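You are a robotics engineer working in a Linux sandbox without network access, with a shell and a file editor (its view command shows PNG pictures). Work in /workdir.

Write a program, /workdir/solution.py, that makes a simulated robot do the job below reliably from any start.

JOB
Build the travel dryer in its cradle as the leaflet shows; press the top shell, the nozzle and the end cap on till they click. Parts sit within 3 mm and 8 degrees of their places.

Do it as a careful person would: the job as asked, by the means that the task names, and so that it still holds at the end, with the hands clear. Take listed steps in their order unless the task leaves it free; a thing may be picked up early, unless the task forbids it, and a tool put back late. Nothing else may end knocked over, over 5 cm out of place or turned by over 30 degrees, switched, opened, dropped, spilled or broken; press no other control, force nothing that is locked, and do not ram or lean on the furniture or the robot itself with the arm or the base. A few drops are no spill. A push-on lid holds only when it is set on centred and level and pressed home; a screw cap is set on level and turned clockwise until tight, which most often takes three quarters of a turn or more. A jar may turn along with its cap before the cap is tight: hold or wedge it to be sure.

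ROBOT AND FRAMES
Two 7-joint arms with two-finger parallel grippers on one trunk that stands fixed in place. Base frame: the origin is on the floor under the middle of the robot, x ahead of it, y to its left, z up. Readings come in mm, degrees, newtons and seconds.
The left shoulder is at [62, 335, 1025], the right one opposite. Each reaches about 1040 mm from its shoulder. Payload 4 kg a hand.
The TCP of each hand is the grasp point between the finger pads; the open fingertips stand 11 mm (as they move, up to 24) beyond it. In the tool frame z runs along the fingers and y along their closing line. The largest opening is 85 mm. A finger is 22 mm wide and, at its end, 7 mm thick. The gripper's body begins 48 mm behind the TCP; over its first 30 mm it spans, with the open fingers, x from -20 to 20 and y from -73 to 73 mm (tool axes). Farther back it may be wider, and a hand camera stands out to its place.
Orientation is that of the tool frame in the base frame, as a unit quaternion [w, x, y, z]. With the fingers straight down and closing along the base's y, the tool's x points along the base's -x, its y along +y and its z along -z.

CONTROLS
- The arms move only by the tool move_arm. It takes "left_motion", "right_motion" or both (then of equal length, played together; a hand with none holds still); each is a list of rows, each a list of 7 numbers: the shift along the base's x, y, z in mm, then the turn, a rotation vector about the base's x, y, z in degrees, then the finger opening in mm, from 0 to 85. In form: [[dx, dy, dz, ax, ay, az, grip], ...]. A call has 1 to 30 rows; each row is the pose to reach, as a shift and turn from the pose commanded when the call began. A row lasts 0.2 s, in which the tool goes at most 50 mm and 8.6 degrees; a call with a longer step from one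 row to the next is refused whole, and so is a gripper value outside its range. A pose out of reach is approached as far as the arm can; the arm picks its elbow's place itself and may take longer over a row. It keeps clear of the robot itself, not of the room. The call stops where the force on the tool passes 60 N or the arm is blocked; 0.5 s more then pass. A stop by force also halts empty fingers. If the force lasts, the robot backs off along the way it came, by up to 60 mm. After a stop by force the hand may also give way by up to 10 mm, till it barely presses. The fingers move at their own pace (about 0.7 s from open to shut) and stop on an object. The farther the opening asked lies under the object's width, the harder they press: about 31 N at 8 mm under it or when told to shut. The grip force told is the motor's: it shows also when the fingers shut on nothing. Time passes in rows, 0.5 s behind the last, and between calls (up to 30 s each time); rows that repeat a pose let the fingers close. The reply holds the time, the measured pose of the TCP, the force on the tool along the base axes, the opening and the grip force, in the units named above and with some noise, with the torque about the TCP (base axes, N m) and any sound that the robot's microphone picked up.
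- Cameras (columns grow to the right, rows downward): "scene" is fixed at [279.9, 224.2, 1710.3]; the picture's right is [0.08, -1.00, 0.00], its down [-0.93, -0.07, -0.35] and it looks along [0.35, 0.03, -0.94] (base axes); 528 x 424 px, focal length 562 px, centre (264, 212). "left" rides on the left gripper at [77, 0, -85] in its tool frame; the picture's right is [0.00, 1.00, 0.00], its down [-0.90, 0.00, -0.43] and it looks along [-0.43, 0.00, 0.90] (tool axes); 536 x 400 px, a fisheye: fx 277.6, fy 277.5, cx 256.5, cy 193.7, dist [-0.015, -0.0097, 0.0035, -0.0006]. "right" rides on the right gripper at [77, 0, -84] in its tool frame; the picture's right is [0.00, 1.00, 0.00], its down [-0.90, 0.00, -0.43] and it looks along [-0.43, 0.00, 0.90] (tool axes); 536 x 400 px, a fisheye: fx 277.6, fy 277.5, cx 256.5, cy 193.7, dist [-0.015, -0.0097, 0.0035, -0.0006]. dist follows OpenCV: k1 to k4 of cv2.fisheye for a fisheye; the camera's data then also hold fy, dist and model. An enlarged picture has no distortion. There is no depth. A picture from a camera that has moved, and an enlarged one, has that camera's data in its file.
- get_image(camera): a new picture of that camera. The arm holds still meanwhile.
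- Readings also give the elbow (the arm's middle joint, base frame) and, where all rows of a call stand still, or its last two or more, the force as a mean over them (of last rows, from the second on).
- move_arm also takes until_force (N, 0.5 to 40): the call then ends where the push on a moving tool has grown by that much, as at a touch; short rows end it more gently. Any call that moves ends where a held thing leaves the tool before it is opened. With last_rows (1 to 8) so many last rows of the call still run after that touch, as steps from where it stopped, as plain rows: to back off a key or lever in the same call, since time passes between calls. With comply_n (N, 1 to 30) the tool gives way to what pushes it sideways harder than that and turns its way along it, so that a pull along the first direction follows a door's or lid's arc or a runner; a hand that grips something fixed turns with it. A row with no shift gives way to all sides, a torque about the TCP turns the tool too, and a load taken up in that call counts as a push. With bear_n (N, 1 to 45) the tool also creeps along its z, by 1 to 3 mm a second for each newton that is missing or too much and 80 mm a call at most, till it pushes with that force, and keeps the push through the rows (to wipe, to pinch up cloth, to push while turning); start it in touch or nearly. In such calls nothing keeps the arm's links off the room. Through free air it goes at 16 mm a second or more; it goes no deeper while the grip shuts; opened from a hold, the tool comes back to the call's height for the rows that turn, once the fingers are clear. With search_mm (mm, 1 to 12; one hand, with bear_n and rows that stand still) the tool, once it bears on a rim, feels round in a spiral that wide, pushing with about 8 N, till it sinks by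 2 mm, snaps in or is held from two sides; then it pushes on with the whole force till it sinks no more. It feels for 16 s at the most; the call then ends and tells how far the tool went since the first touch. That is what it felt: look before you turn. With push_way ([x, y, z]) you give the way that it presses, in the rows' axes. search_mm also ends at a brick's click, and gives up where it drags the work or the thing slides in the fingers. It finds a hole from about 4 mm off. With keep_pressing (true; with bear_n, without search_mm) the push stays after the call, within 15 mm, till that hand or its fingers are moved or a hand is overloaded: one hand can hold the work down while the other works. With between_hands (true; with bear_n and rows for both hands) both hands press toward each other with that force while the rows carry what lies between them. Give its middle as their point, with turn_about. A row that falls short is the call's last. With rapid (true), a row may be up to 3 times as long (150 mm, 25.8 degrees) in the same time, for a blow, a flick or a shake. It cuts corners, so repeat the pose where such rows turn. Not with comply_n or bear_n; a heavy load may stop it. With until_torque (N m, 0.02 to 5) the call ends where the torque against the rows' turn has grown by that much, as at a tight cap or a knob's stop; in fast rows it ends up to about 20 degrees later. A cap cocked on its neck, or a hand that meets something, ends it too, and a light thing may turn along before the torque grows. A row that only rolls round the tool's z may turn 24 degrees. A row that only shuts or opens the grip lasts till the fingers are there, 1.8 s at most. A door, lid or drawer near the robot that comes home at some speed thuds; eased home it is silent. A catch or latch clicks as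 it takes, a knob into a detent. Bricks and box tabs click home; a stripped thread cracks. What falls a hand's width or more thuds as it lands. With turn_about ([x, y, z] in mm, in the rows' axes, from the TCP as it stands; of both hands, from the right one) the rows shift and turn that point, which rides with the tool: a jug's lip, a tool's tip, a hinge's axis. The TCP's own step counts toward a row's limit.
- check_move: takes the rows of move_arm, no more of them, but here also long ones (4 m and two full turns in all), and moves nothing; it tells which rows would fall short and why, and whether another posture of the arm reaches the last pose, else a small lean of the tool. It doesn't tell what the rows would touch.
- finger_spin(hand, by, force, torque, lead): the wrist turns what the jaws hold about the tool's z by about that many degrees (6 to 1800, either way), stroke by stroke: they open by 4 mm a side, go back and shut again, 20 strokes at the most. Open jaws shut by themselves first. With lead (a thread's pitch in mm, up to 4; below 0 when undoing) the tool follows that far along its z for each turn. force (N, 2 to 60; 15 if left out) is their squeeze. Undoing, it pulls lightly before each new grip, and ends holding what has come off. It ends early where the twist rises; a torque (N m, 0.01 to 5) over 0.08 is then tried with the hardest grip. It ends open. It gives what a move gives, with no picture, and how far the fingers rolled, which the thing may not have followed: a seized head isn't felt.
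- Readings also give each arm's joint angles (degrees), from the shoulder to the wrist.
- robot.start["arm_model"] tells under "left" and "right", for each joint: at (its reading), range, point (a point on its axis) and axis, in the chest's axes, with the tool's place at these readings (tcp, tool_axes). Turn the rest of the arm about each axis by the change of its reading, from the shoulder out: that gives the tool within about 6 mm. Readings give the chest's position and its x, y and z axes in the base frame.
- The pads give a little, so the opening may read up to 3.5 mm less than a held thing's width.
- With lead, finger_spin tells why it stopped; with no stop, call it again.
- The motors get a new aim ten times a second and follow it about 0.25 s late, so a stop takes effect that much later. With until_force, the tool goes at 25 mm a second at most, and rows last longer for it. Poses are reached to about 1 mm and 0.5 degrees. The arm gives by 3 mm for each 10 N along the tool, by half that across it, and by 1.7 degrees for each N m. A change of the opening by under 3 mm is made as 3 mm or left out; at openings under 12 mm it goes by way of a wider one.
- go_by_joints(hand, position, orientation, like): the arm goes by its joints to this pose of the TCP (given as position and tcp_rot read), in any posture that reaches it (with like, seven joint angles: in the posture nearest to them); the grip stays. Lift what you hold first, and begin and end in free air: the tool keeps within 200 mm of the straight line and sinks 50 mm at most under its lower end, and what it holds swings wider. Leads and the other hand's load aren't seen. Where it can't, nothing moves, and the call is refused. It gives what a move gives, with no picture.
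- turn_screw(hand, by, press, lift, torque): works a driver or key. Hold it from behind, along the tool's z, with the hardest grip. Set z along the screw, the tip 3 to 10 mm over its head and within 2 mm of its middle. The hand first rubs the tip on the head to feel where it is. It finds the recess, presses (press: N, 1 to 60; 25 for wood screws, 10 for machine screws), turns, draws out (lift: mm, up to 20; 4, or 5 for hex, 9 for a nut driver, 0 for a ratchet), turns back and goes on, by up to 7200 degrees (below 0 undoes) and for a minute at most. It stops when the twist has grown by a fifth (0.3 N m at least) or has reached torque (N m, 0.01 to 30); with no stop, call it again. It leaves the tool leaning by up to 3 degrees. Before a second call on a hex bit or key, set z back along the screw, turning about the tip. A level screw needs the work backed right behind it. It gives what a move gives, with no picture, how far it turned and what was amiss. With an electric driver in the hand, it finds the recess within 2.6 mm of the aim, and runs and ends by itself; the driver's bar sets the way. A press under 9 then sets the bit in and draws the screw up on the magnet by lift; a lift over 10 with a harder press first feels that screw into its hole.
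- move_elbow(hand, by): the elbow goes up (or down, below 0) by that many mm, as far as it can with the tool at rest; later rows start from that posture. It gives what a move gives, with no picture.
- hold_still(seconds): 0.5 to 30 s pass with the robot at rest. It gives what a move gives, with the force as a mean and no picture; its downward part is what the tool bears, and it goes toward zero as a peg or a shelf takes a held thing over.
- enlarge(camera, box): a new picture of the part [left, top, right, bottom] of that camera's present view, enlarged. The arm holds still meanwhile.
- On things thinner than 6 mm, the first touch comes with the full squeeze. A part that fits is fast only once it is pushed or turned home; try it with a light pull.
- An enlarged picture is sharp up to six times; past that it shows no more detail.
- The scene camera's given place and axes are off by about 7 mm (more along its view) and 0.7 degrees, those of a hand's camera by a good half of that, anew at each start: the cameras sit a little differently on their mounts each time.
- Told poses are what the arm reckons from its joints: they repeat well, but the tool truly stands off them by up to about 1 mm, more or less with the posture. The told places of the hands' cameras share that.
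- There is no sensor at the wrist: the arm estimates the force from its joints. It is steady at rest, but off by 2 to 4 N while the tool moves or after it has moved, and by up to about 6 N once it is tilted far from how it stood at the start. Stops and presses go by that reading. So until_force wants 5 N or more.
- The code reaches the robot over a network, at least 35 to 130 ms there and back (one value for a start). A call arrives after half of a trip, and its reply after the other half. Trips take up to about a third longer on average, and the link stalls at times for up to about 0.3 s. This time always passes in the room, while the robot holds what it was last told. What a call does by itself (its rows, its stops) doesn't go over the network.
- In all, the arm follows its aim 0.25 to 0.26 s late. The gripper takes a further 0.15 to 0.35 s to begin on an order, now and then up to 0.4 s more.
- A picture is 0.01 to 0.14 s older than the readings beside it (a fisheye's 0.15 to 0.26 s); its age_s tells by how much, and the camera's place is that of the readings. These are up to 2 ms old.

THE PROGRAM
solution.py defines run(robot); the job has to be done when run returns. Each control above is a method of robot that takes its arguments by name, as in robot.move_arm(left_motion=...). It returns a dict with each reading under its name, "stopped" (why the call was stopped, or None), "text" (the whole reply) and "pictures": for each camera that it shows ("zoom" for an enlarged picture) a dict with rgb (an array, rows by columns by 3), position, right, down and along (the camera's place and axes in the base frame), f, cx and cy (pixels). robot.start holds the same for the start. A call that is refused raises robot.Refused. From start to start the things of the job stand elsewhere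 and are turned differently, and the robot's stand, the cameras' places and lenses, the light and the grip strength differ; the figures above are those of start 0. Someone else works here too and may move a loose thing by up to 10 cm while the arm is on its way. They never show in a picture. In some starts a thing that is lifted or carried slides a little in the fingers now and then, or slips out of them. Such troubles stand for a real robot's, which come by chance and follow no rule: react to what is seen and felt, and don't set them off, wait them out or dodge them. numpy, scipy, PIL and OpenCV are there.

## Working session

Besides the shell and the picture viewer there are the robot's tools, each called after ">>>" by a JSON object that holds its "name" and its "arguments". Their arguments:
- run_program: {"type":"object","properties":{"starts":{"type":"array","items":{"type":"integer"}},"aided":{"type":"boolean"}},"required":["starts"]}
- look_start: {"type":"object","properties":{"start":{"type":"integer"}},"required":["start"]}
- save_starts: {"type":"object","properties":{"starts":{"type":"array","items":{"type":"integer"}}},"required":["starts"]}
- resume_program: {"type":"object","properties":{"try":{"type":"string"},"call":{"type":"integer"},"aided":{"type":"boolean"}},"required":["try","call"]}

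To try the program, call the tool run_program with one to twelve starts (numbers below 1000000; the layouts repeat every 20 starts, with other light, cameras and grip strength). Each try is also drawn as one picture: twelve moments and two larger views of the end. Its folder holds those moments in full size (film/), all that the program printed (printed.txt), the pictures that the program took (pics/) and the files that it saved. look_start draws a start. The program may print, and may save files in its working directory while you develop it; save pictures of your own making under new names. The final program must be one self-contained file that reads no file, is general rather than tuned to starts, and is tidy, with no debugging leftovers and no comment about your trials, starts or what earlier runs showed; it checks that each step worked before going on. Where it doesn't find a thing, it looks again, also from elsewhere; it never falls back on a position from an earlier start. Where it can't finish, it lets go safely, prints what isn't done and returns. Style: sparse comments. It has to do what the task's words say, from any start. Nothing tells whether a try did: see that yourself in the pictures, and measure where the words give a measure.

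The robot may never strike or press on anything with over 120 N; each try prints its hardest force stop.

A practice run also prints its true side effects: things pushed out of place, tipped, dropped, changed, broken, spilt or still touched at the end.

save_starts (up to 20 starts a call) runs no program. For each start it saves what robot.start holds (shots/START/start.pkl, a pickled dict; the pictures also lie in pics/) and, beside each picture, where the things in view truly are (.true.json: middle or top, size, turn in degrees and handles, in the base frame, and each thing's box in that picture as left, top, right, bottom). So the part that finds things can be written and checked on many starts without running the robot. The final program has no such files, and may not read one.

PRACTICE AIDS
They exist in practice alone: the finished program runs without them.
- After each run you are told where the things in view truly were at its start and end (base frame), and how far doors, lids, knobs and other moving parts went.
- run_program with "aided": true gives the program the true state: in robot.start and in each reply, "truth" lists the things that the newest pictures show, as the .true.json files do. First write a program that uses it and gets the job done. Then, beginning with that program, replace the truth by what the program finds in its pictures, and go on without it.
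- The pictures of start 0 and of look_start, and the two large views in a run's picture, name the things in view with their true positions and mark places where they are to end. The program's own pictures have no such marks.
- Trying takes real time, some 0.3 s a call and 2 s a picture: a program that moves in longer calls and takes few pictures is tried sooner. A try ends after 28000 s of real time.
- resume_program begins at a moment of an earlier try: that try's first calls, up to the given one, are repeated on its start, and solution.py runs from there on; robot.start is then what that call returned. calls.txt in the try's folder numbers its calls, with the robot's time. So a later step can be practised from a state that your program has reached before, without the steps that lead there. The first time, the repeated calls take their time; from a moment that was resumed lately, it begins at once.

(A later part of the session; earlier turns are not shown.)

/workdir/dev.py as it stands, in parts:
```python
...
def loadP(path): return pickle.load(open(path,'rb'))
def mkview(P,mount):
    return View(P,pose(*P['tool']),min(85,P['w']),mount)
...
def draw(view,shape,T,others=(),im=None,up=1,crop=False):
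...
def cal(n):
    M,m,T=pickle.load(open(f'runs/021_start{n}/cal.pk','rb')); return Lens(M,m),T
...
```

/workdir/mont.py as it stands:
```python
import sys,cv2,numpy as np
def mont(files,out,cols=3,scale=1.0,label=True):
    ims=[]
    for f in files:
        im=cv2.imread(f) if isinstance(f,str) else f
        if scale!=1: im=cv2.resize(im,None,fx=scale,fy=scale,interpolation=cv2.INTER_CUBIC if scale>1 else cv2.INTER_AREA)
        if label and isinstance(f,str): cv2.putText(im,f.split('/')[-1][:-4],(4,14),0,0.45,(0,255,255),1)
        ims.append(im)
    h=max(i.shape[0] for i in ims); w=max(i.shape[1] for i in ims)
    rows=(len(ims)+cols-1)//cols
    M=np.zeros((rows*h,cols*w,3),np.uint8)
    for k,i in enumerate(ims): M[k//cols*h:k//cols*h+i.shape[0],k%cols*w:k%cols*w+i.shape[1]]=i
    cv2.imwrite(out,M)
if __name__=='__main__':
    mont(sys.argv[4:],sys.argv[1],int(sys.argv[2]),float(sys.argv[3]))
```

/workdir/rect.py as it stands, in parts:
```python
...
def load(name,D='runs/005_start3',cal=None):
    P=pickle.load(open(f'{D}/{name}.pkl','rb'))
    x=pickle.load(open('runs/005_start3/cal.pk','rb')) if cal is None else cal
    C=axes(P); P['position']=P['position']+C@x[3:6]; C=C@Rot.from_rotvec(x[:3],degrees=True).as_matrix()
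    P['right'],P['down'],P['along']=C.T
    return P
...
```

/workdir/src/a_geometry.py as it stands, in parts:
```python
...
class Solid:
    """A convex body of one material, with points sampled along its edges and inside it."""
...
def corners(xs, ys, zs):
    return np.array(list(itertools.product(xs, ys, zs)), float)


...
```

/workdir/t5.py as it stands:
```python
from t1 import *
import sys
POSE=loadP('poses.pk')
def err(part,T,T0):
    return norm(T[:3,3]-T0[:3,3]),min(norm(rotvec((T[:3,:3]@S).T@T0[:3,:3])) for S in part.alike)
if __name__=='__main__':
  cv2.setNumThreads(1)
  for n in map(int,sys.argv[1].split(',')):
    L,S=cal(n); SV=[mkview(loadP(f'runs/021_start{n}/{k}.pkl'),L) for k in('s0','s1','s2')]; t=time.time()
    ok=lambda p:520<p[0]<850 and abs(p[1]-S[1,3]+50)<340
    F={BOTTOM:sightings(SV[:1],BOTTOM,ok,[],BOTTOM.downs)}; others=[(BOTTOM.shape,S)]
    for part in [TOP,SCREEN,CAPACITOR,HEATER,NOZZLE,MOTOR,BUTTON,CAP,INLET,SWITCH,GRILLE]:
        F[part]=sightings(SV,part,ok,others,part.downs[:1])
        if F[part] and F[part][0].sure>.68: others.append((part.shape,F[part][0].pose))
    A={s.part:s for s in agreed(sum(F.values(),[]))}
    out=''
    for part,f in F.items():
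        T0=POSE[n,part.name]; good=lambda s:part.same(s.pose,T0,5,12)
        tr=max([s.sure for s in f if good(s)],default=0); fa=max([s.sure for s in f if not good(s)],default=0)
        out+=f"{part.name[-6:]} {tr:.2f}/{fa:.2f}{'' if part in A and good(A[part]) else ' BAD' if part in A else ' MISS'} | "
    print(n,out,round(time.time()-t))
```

```bash
cd /workdir; cat > t8.py <<'E'
from dev import *
import json
for n in range(20):
    T=json.load(open(f'shots/{n}/pics/000_scene.true.json'))
    T=T if isinstance(T,list) else T['things']
    d={t['name']:t for t in T}; S=np.array(d['bottom shell']['centre'])+[53,0,0]
    if n==0: print(d['blow-dryer body'],list(d))
    r=lambda k:(np.array(d[k]['centre'])-[S[0],S[1],0]).round().astype(int).tolist()[:2]+[round(d[k]['yaw'])] if k in d else None
    print(n,S[:2].round(),'dry',r('blow-dryer body'),'top',r('top shell'),'heat',r('heater'),'mot',r('fan motor'),'sw',r('switch block'),'bt',r('cold shot button'),'in',r('cord inlet'),'cap',r('capacitor'))
E
python3 t8.py
cat > t6.py <<'E'
from t5 import *
L,S=cal(0); ims=[]
CR=[Solid(corners((-42,42),ys,(-45,-8))) for ys in((-50,-34),(42,58))]+[Solid(corners((-114,-92),(-16,44),(-45,-3)))]
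for k in('c0','c1','c2'):
    v=mkview(loadP(f'runs/021_start0/{k}.pkl'),L); ims.append(draw(v,CR,S,others=[(BOTTOM.shape,S)]))
mont(ims,'v/a.png',3)
E
python3 t6.py
```

```text
Traceback (most recent call last):
  File "/workdir/t8.py", line 6, in <module>
    d={t['name']:t for t in T}; S=np.array(d['bottom shell']['centre'])+[53,0,0]
                                           ~^^^^^^^^^^^^^^^^
KeyError: 'bottom shell'
```

View /workdir/v/a.png

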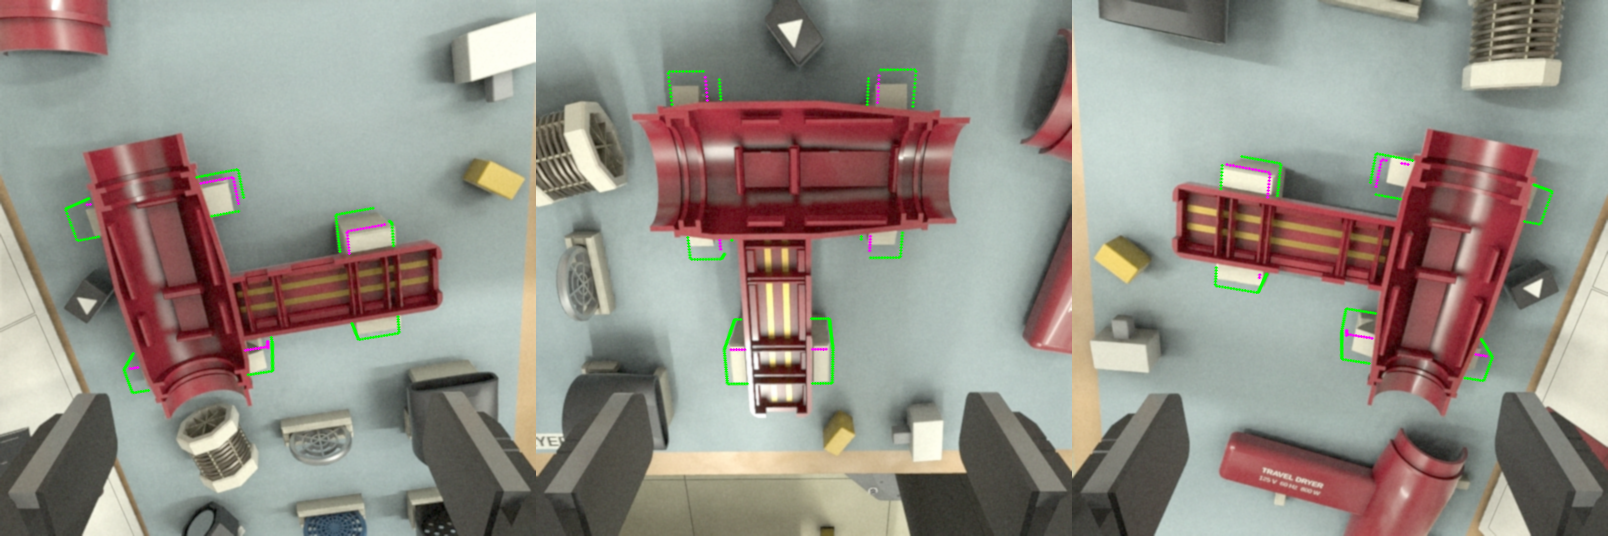

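```bash
cd /workdir; cat > t8.py <<'E'
from dev import *
import json
for n in range(20):
    T=json.load(open(f'shots/{n}/pics/000_scene.true.json'))
    T=T if isinstance(T,list) else T['things']
    d={t['name']:t for t in T}; S=np.array(d['intake screen']['centre'])+[61,-207,0]
    if n==0: print(d['blow-dryer body'],list(d))
    r=lambda k:(np.array(d[k]['centre'])-[S[0],S[1],0]).round().astype(int).tolist()[:2]+[round(d[k]['yaw'])] if k in d else None
    print(n,S[:2].round(),'dry',r('blow-dryer body'),'top',r('top shell'),'heat',r('heater'),'mot',r('fan motor'),'sw',r('switch block'),'bt',r('cold shot button'),'in',r('cord inlet'),'cap',r('capacitor'))
E
python3 t8.py | tr -d ' '
```

```text
{'name':'blow-dryerbody','centre':[749.0,-142.0,813.0],'size':[68.0,170.0,146.0],'yaw':-25.0,'tilt':0,'foot_top_z':[740.0,886.0],'box':[434,122,528,189]}['heater','fanmotor','mouthgrille','intakescreen','coldshotbutton','switchblock','capacitor','cordinlet','topshell','slimnozzle','endcap','newfan','filtercap','blow-dryerbody']
0[743.293.]dry[6,-435,-25]top[-30,-183,-100]heat[7,119,-168]mot[30,206,-85]sw[-176,-77,95]bt[-135,-302,-133]in[60,3,40]cap[-175,-23,-33]
1[743.243.]dryNonetop[-13,-195,-90]heat[13,160,-159]mot[47,232,-79]sw[-184,-98,84]bt[-128,-323,-176]in[-160,-182,150]cap[-123,-257,-62]
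2[743.243.]dryNonetop[-12,-174,-86]heat[14,122,176]mot[82,239,-107]sw[-173,-156,125]bt[-164,-272,-77]in[75,-8,-66]cap[-189,-9,53]
3[743.293.]dryNonetop[-13,-195,-90]heat[22,132,152]mot[87,228,-130]sw[-175,-114,60]bt[-120,-111,-84]in[-182,-5,100]cap[-150,-282,-13]
4[743.343.]dryNonetop[-13,-195,-90]heat[38,139,179]mot[93,235,-118]sw[-166,-165,-156]bt[-60,-88,-94]in[-184,-29,19]cap[-130,-227,12]
5[743.393.]dry[7,-435,-25]top[-9,-198,-92]heat[51,149,-171]mot[41,217,-96]sw[-139,-139,74]bt[-170,25,-72]in[-178,-196,96]cap[-153,-293,131]
6[743.293.]dryNonetop[-13,-195,-90]heat[33,127,-174]mot[46,202,-135]sw[-191,-202,113]bt[-181,-133,40]in[-138,-256,83]cap[-139,-186,-20]
7[743.243.]dryNonetop[-40,-170,-92]heat[32,126,169]mot[9,202,-117]sw[-176,-172,-127]bt[-200,11,90]in[-129,-321,40]cap[-166,38,67]
8[743.243.]dryNonetop[-37,-205,-97]heat[21,122,162]mot[33,244,-103]sw[-56,165,50]bt[68,57,79]in[-168,-244,-68]cap[-203,-25,-166]
9[743.293.]dryNonetop[-13,-195,-90]heat[44,123,163]mot[32,236,-91]sw[-177,50,122]bt[-183,-230,-164]in[-135,-205,162]cap[0,-298,-83]
10[743.293.]dryNonetop[-20,-214,-86]heat[41,135,177]mot[27,219,-116]sw[-189,-34,174]bt[-45,171,-133]in[-159,-320,93]cap[-147,-108,82]
11[743.293.]dryNonetop[-10,-186,-4]heat[48,147,154]mot[11,222,-95]sw[-154,-114,-169]bt[-135,-179,62]in[-166,-235,46]cap[-171,39,-86]
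12[743.293.]dryNonetop[-13,-195,-90]heat[53,116,-176]mot[17,213,-97]sw[-165,-209,167]bt[-189,-57,66]in[-4,-315,-161]cap[-59,-296,-129]
13[743.243.]dryNonetop[-32,-173,-89]heat[37,113,-177]mot[29,218,-101]sw[-155,-166,-46]bt[-179,43,-124]in[-125,-302,-25]cap[-174,-47,32]
14[743.293.]dryNonetop[-13,-191,-94]heat[4,146,-173]mot[24,233,-134]sw[-189,-62,-173]bt[-190,-258,-74]in[-143,-349,-142]cap[58,-15,-8]
15[743.243.]dryNonetop[-28,-200,-96]heat[34,135,-153]mot[51,215,-81]sw[-175,-201,-56]bt[-174,-86,-120]in[-199,-138,-178]cap[-53,243,-138]
16[743.293.]dryNonetop[-13,-195,-90]heat[33,139,169]mot[-41,249,-114]sw[-189,-119,63]bt[-139,-192,122]in[52,-303,140]cap[-180,-236,-112]
17[743.293.]dryNonetop[-66,-205,-89]heat[33,114,-174]mot[5,220,-109]sw[-174,-63,105]bt[-166,22,-89]in[-185,-199,-162]cap[-26,155,174]
18[743.343.]dry[7,-435,-25]top[-20,-204,-87]heat[46,122,-162]mot[17,232,-89]sw[-144,-329,-150]bt[63,45,-115]in[-176,-110,-95]cap[-184,-35,88]
19[743.293.]dry[6,-435,-25]top[-37,-214,85]heat[20,116,-174]mot[18,228,-140]sw[-163,-241,84]bt[-167,34,91]in[-159,-193,126]cap[-185,-321,180]
```

```bash
cd /workdir; for r in 018 019 020; do echo == $r; sed -n '/def run/,$p' runs/${r}_start3/solution.py | cut -c1-220 | head -60; cut -c1-170 runs/${r}_start3/printed.txt | head -60; done
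```

```text
== 018
def run(robot):
    a=Arm(robot,'left'); N=['shell','nozzle']
    name,c,w,yaw,end,sg='nozzle',[596,425,766],52,-270,-60.5-10,-1
    pick(a,c,yaw,w,-6,name=name)
    R=a.R0=Rz(yaw)@R0; p=S+[.7,end,tip(w)-6+.7]
    a.travel(p+[0,sg*22,0],yaw,z=860); a.fine(p+[0,sg*18,0],R,None)
    a.go(p+[0,sg*10,0],R,step=2); tot=0
    for k in range(14):
        f=-a.L['left_wrist_force'][1]; r=.6 if f>5 and tot<4.5 else 0; tot+=r
        if raw(a,[0,4 if f<27 else 0,0],(0,0,r)): break
        if k%3==2: truth(a,N)
    truth(a,N); relieve(a,sg); raw(a,[0,0,0],(0,0,-tot)); truth(a,N)
    for k in range(12):
        if raw(a,[0,-3,0]): break
    truth(a,N)
nozzle grip [597.  425.  780.8] e[0.4 0.3 0.7] [-0.   0.2 -0.2] F [1.4, -0.5, 1.3] w 52.5 32.2
[0, 4, 0] 0 [744.9 214.2 801.9] [-0.2  0.2 -0.3] [-2, -4, 2] [-0.08, -0.36, -0.16]
[0, 4, 0] 0 [745.4 216.  802.1] [-0.3 -0.  -0.3] [0, -6, 2] [-0.07, -0.4, -0.06]
[0, 4, 0] 0.6 [745.8 219.5 802.5] [-0.2 -0.2  0.4] [3, -8, 1] [-0.03, -0.23, -0.11]
     top sh [690, 295, 802] -89 1 | slim n [745, 204, 787] 20 90 | bottom [691, 294, 772] -89 1
[0, 4, 0] 0.6 [746.2 221.1 803. ] [-0.6 -0.2  0.6] [4, -11, 0] [0.04, -0.52, -0.17]
[0, 4, 0] 0.6 [746.7 222.5 803.7] [-0.6 -0.5  1.3] [4, -12, 1] [-0.09, -0.54, 0.03]
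[0, 4, 0] 0.6 [747.2 223.9 804.4] [-1.1 -0.4  1.9] [7, -16, 3] [-0.05, -0.41, -0.01]
     top sh [690, 296, 803] -88 2 | slim n [747, 208, 790] -33 89 | bottom [691, 295, 773] -87 2
[0, 4, 0] 0.6 [747.5 226.7 804.7] [-1.  -0.5  2.6] [8, -16, 2] [-0.19, -0.29, 0.08] heard: snap
     top sh [690, 296, 803] -87 2 | slim n [748, 211, 790] -32 89 | bottom [691, 296, 773] -87 2
[0.0, -13.6, 0.0] 0 [746.7 225.4 803.1] [-0.1 -0.1  2.3] [5, -3, 1] [-0.13, -0.06, -0.39]
[0.0, -2.5, 0.0] 0 [746.1 224.3 802.5] [0.1 0.1 2.5] [4, -1, 0] [-0.11, 0.0, -0.33]
[0, 0, 0] -3.0 [744.2 222.7 801. ] [-0.1  0.4  0.2] [0, -4, 1] [0.12, 0.1, 0.23]
     top sh [689, 294, 802] -89 1 | slim n [744, 207, 786] 60 90 | bottom [690, 294, 772] -89 1
[0, -3, 0] 0 [744.1 221.4 800.7] [ 0.2  0.3 -0.3] [0, 1, 0] [-0.08, -0.08, -0.2]
[0, -3, 0] 0 [744.3 219.9 801.2] [ 0.1  0.2 -0.3] [0, 4, 2] [-0.28, 0.12, -0.2]
[0, -3, 0] 0 [744.3 219.5 801. ] [ 0.2  0.1 -0.2] [-1, 6, 2] [-0.24, 0.08, -0.15]
[0, -3, 0] 0 [744.3 219.1 800.8] [0.5 0.2 0.2] [-1, 9, 2] [-0.2, 0.12, -0.08]
[0, -3, 0] 0 [745.  210.  801.4] [ 0.   0.  -0.2] [2, -1, 3] [0.11, 0.09, -0.18] heard: pop
     top sh [690, 293, 801] -90 0 | slim n [744, 195, 786] 32 90 | bottom [690, 293, 771] -90 0
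== 019
def run(robot):
    a=Arm(robot,'left'); N=['shell','nozzle','end cap']
    name,c,w,yaw,end,sg='nozzle',[596,425,766],52,-270,-60.5-10,-1
    pick(a,c,yaw,w,-6,name=name)
    R=a.R0=Rz(yaw)@R0; p=S+[.7,end,tip(w)-6+.7]
    a.travel(p+[0,sg*22,0],yaw,z=860); a.fine(p+[0,sg*18,0],R,None)
    a.go(p+[0,sg*10,0],R,step=2); tot=0
    for k in range(14):
        f=-a.L['left_wrist_force'][1]; r=.6 if f>5 and tot<4.5 else 0; tot+=r
        if raw(a,[0,4 if f<27 else 0,0],(0,0,r)): break
    truth(a,N); relieve(a,sg); raw(a,[0,0,0],g=66,hold=3); look(a,'gap1',-62,N)
    a.travel(p+[0,-45,0],yaw,g=0,z=860); q=S+[0,-110.5-11-8,tip(0)-8]; a.fine(q,R,None)
    for k in range(14):
        raw(a,[0,4,0])
        if a.L['left_wrist_force'][1]<-24: break
    truth(a,N); relieve(a,sg); raw(a,[0,-8,0]); look(a,'gap2',-62,N)
    name,c,w,yaw,end,sg='end cap',[595,511,768.5],57,-90,62.5+11,1
    pick(a,c,yaw,w,-6,name=name)
    R=a.R0=Rz(yaw)@R0; p=S+[.7,end,tip(w)-6+.7]
    a.travel(p+[0,sg*22,0],yaw,z=860); a.fine(p+[0,sg*18,0],R,None)
    a.go(p+[0,sg*1,0],R,step=2)
    for k in range(14):
        f=a.L['left_wrist_force'][1]
        if raw(a,[0,-4 if f<27 else 0,0]): break
    truth(a,N); relieve(a,sg); raw(a,[0,0,0],g=71,hold=3); look(a,'gap3',62,N); look(a,'gap4',-62,N)
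nozzle grip [597.  424.5 780.5] e[ 0.4 -0.2  0.4] [0.2 0.  0.1] F [1.4, -1.4, 1.6] w 52.5 32.3
[0, 4, 0] 0 [745.1 214.4 801.2] [-0.2 -0.1 -0. ] [2, -6, 0] [0.18, -0.02, -0.01]
[0, 4, 0] 0.6 [746.5 216.9 803.4] [ 0.  -0.2  0.4] [4, -6, 0] [0.04, -0.06, -0.06]
[0, 4, 0] 0.6 [746.1 219.6 802.4] [-0.4 -0.4  0.8] [5, -8, 1] [0.09, -0.01, -0.17]
[0, 4, 0] 0.6 [747.  220.9 803.3] [-0.4 -0.6  1.5] [7, -10, 2] [-0.12, 0.09, -0.13]
[0, 4, 0] 0.6 [747.2 222.4 804.4] [-0.6 -0.3  2.1] [9, -14, 2] [0.21, -0.05, -0.05]
[0, 4, 0] 0.6 [747.3 223.4 804.7] [-1.1 -0.6  2.2] [10, -16, 2] [0.07, -0.04, -0.1]
[0, 4, 0] 0.6 [747.4 226.9 804.9] [-0.9 -0.4  2.8] [9, -17, 3] [0.11, 0.0, 0.04] heard: snap
     top sh [690, 296, 803] -87 2 | slim n [748, 212, 791] -83 90 | end ca [595, 511, 769] 180 90 | bottom [691, 296, 773] -87 2
[0.0, -14.5, 0.0] 0 [746.6 224.5 802.6] [ 0.  -0.2  3. ] [6, -2, 1] [-0.11, 0.2, -0.36]
[0, 0, 0] 0 [746.6 224.4 802.5] [ 0.  -0.2  3. ] [2, 0, 2] [0.05, 0.1, -0.19]
     top sh [690, 294, 801] -90 0 | slim n [743, 207, 786] -177 90 | end ca [595, 511, 769] 180 90 | bottom [690, 293, 771] -90 0
[0, 4, 0] 0 [743.7 166.6 801.5] [0.2 0.2 0.6] [1, -1, 1] [0.06, 0.06, -0.02]
[0, 4, 0] 0 [743.7 170.5 801.4] [0.2 0.1 0.6] [2, -2, 0] [0.12, 0.25, -0.02]
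[0, 4, 0] 0 [743.7 170.9 801.5] [-0.1  0.1  0.4] [4, -6, 0] [0.17, 0.22, 0.01]
[0, 4, 0] 0 [743.5 172.4 802.4] [-0.3  0.2  0.3] [3, -9, 0] [0.02, 0.12, -0.12]
[0, 4, 0] 0 [743.6 172.7 803.5] [-0.6 -0.1  0.2] [7, -12, 1] [-0.08, 0.1, -0.15]
[0, 4, 0] 0 [744.2 173.3 804.1] [-0.9 -0.2 -0. ] [6, -16, 1] [-0.14, 0.04, -0.2]
[0, 4, 0] 0 [744.6 173.8 805.4] [-1.1 -0.5 -0.2] [9, -20, 1] [-0.24, 0.06, -0.21]
[0, 4, 0] 0 [746.1 176.2 806.4] [-1.4 -0.7 -0.2] [12, -21, 3] [-0.26, 0.06, -0.19]
[0, 4, 0] 0 [746.3 176.7 806.8] [-1.5 -0.8 -0.5] [12, -25, 4] [-0.28, -0.02, -0.17]
     top sh [689, 296, 804] -87 3 | slim n [747, 213, 791] -20 90 | end ca [595, 511, 769] 180 90 | bottom [690, 296, 774] -87 3
[0.0, -21.0, 0.0] 0 [744.5 174.4 802.5] [0.  0.  0.4] [5, -6, 0] [0.05, 0.33, -0.12]
[0.0, -4.7, 0.0] 0 [743.7 173.3 800.7] [0.2 0.2 0.6] [3, -2, 0] [-0.01, 0.31, -0.12]
[0, -8, 0] 0 [743.5 165.6 801.6] [0.3 0.2 0.6] [0, 1, 0] [-0.01, -0.01, -0.1]
     top sh [690, 294, 801] -90 0 | slim n [743, 208, 786] -175 90 | end ca [595, 511, 769] 180 90 | bottom [690, 293, 771] -90 0
end cap grip [595.9 510.  781.2] e[ 0.3 -0.7 -0.3] [ 0.2 -0.1 -0. ] F [0.8, 0.0, 1.0] w 57.2 38.3
[0, -4, 0] 0 [744.1 365.7 799.1] [ 0.4 -0.1 -0. ] [0, 4, 0] [0.06, -0.01, -0.17]
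[0, -4, 0] 0 [744.1 365.5 799.2] [ 0.6 -0.1 -0. ] [1, 8, 1] [0.06, -0.01, -0.24]
[0, -4, 0] 0 [744.1 365.4 799.4] [ 0.7 -0.1  0.1] [0, 12, 1] [0.08, -0.02, -0.32]
[0, -4, 0] 0 [744.1 365.3 799.6] [ 1.  -0.2  0.2] [1, 14, 1] [0.09, -0.02, -0.35]
[0, -4, 0] 0 [744.2 365.1 800. ] [ 1.3 -0.2  0.2] [1, 18, 1] [0.12, 0.02, -0.46]
[0, -4, 0] 0 [744.2 364.8 800.2] [ 1.5 -0.1  0.3] [0, 22, 2] [0.15, 0.0, -0.49]
[0, -4, 0] 0 [744.2 364.7 800.3] [ 1.9 -0.1  0.3] [1, 25, 2] [0.22, 0.02, -0.56]
[0, -4, 0] 0 [744.3 364.  800.4] [ 1.9 -0.1  0.6] [1, 29, 2] [0.04, 0.07, -0.51] heard: snap
     top sh [690, 292, 801] -91 1 | slim n [743, 206, 786] 159 91 | end ca [743, 366, 788] -145 88 | bottom [690, 292, 771] -90 1
[0.0, 24.6, 0.0] 0 [744.5 364.7 799.4] [ 0.8 -0.2  0.4] [0, 6, 1] [0.05, -0.1, 0.08]
[0.0, 5.4, 0.0] 0 [744.3 365.  798.9] [ 0.2 -0.1  0.3] [0, 1, -1] [-0.02, -0.2, 0.25]
[0, 0, 0] 0 [744.3 365.1 799.8] [ 0.2 -0.1 -0.2] [0, 0, 0] [0.14, -0.07, -0.15] heard: pop
     top sh [690, 293, 801] -90 0 | slim n [743, 207, 786] -177 90 | end ca [743, 370, 785] 112 97 | bottom [690, 293, 771] -90 0
     top sh [690, 293, 801] -90 0 | slim n [743, 207, 786] -177 90 | end ca [743, 370, 785] 112 97 | bottom [690, 293, 771] -90 0
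== 020
def run(robot):
    a=Arm(robot,'left'); N=['shell','nozzle','end cap']
    name,c,w,yaw,end,sg='end cap',[595,511,768.5],57,-90,62.5+11,1
    pick(a,c,yaw,w,-6,name=name)
    a.travel(S+[0,end+22,0],yaw,z=860)
    for pitch,dz,dx in [(-2,0,0),(-4,0,0),(0,0,0),(-2,-1,0),(-2,1,0),(2,0,0),(-3,0,1),(-3,0,-1)]:
        R=Rx(pitch)@Rz(yaw)@R0; p=S+[dx,end,dz]-R[:,2]*(tip(w)-6)
        a.fine(p+[0,sg*15,0],R,None); a.go(p+[0,sg*1,0],R,step=2); print((pitch,dz,dx),end=' ')
        for k in range(12):
            f=a.L['left_wrist_force'][1]
            if raw(a,[0,-3 if f<27 else 0,0]): break
        print('|',end=' '); relieve(a,sg); print('open',end=' '); raw(a,[0,0,0],g=64,hold=3); print(); truth(a,['end cap']); raw(a,[0,0,0],g=48,hold=4)
        for k in range(8):
            if raw(a,[0,3,0]) or a.p[1]>p[1]+5: break
        print()
end cap grip [596.1 511.4 782. ] e[0.5 0.7 0.5] [ 0.  -0.3 -0.3] F [0.8, 0.4, 0.5] w 57.2 31.7
(-2, 0, 0) 368.3/5/-0.07 367.9/7/0.13 367.7/10/0.14 366.9/12/0.16 366.6/16/0.20 366.5/18/0.21 365.3/19/0.39 snap | 366.2/4/0.23 367.3/0/0.02 open 367.5/-1/0.16 
     end ca [743, 367, 786] -180 90
367.5/0/0.02 367.8/-3/0.00 368.4/-6/0.03 376.3/-0/0.06 pop 
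(-4, 0, 0) 368.7/3/0.35 368.3/6/0.38 367.9/9/0.42 367.5/10/0.46 367.3/14/0.41 367.1/16/0.38 366.2/19/0.54 snap | 367.0/3/0.50 367.2/1/0.40 open 366.0/-1/0.26 
     end ca [743, 366, 786] 179 90
366.1/-1/0.19 367.2/-4/0.12 367.6/-6/0.07 367.8/-8/-0.01 378.4/1/-0.15 pop 
(0, 0, 0) 367.3/4/0.01 366.5/5/0.03 366.1/7/0.08 365.9/10/0.04 365.8/13/0.13 365.6/16/0.14 365.3/18/0.18 365.2/21/0.25 365.1/24/0.30 365.0/27/0.30 365.0/27/0.35 364.8/27/
     end ca [743, 367, 785] 170 91
365.6/1/-0.01 366.5/-2/0.05 370.8/1/-0.25 374.1/-0/0.08 
(-2, -1, 0) 373.5/8/0.17 373.3/11/0.20 372.4/14/0.21 365.5/9/0.45 pop | 366.0/3/0.34 366.8/1/0.38 open 365.8/-1/0.16 
     end ca [744, 372, 777] 92 110
366.6/-1/0.36 366.7/-4/0.34 368.4/-5/0.21 369.2/-8/0.12 370.6/-9/0.18 372.3/-10/0.17 
(-2, 1, 0) 376.9/13/0.17 376.8/15/0.23 376.7/18/0.28 375.9/20/0.11 375.7/22/0.18 375.4/25/0.23 375.0/28/0.24 375.0/28/0.21 375.0/28/0.19 375.0/28/0.22 375.0/28/0.22 374.9
     end ca [738, 418, 751] 106 180
379.6/0/0.05 381.4/-1/-0.03 
(2, 0, 0) 376.5/14/0.16 376.3/16/0.24 376.2/20/0.23 376.1/22/0.27 376.0/25/0.33 375.9/28/0.36 375.8/27/0.37 375.8/27/0.39 375.8/27/0.40 375.8/27/0.42 375.8/27/0.37 375.8/
     end ca [738, 418, 751] 106 180
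377.7/-1/0.23 377.7/-1/0.02 
(-3, 0, 1) 377.9/12/0.16 377.8/14/0.17 377.6/17/0.24 377.4/20/0.26 377.3/23/0.31 377.1/26/0.35 377.0/29/0.39 377.0/29/0.40 376.9/29/0.42 376.9/29/0.42 376.9/28/0.46 376.9
     end ca [738, 418, 751] 106 180
378.8/-0/0.17 379.6/-1/-0.02 
(-3, 0, -1) 378.0/11/0.03 377.5/14/0.09 377.4/16/0.11 377.3/19/0.14 377.3/22/0.23 377.2/25/0.23 377.1/28/0.29 377.1/28/0.29 377.1/28/0.29 377.1/28/0.31 377.1/28/0.28 377.
     end ca [738, 418, 751] 106 180
383.7/6/0.01 387.9/4/0.39 
```

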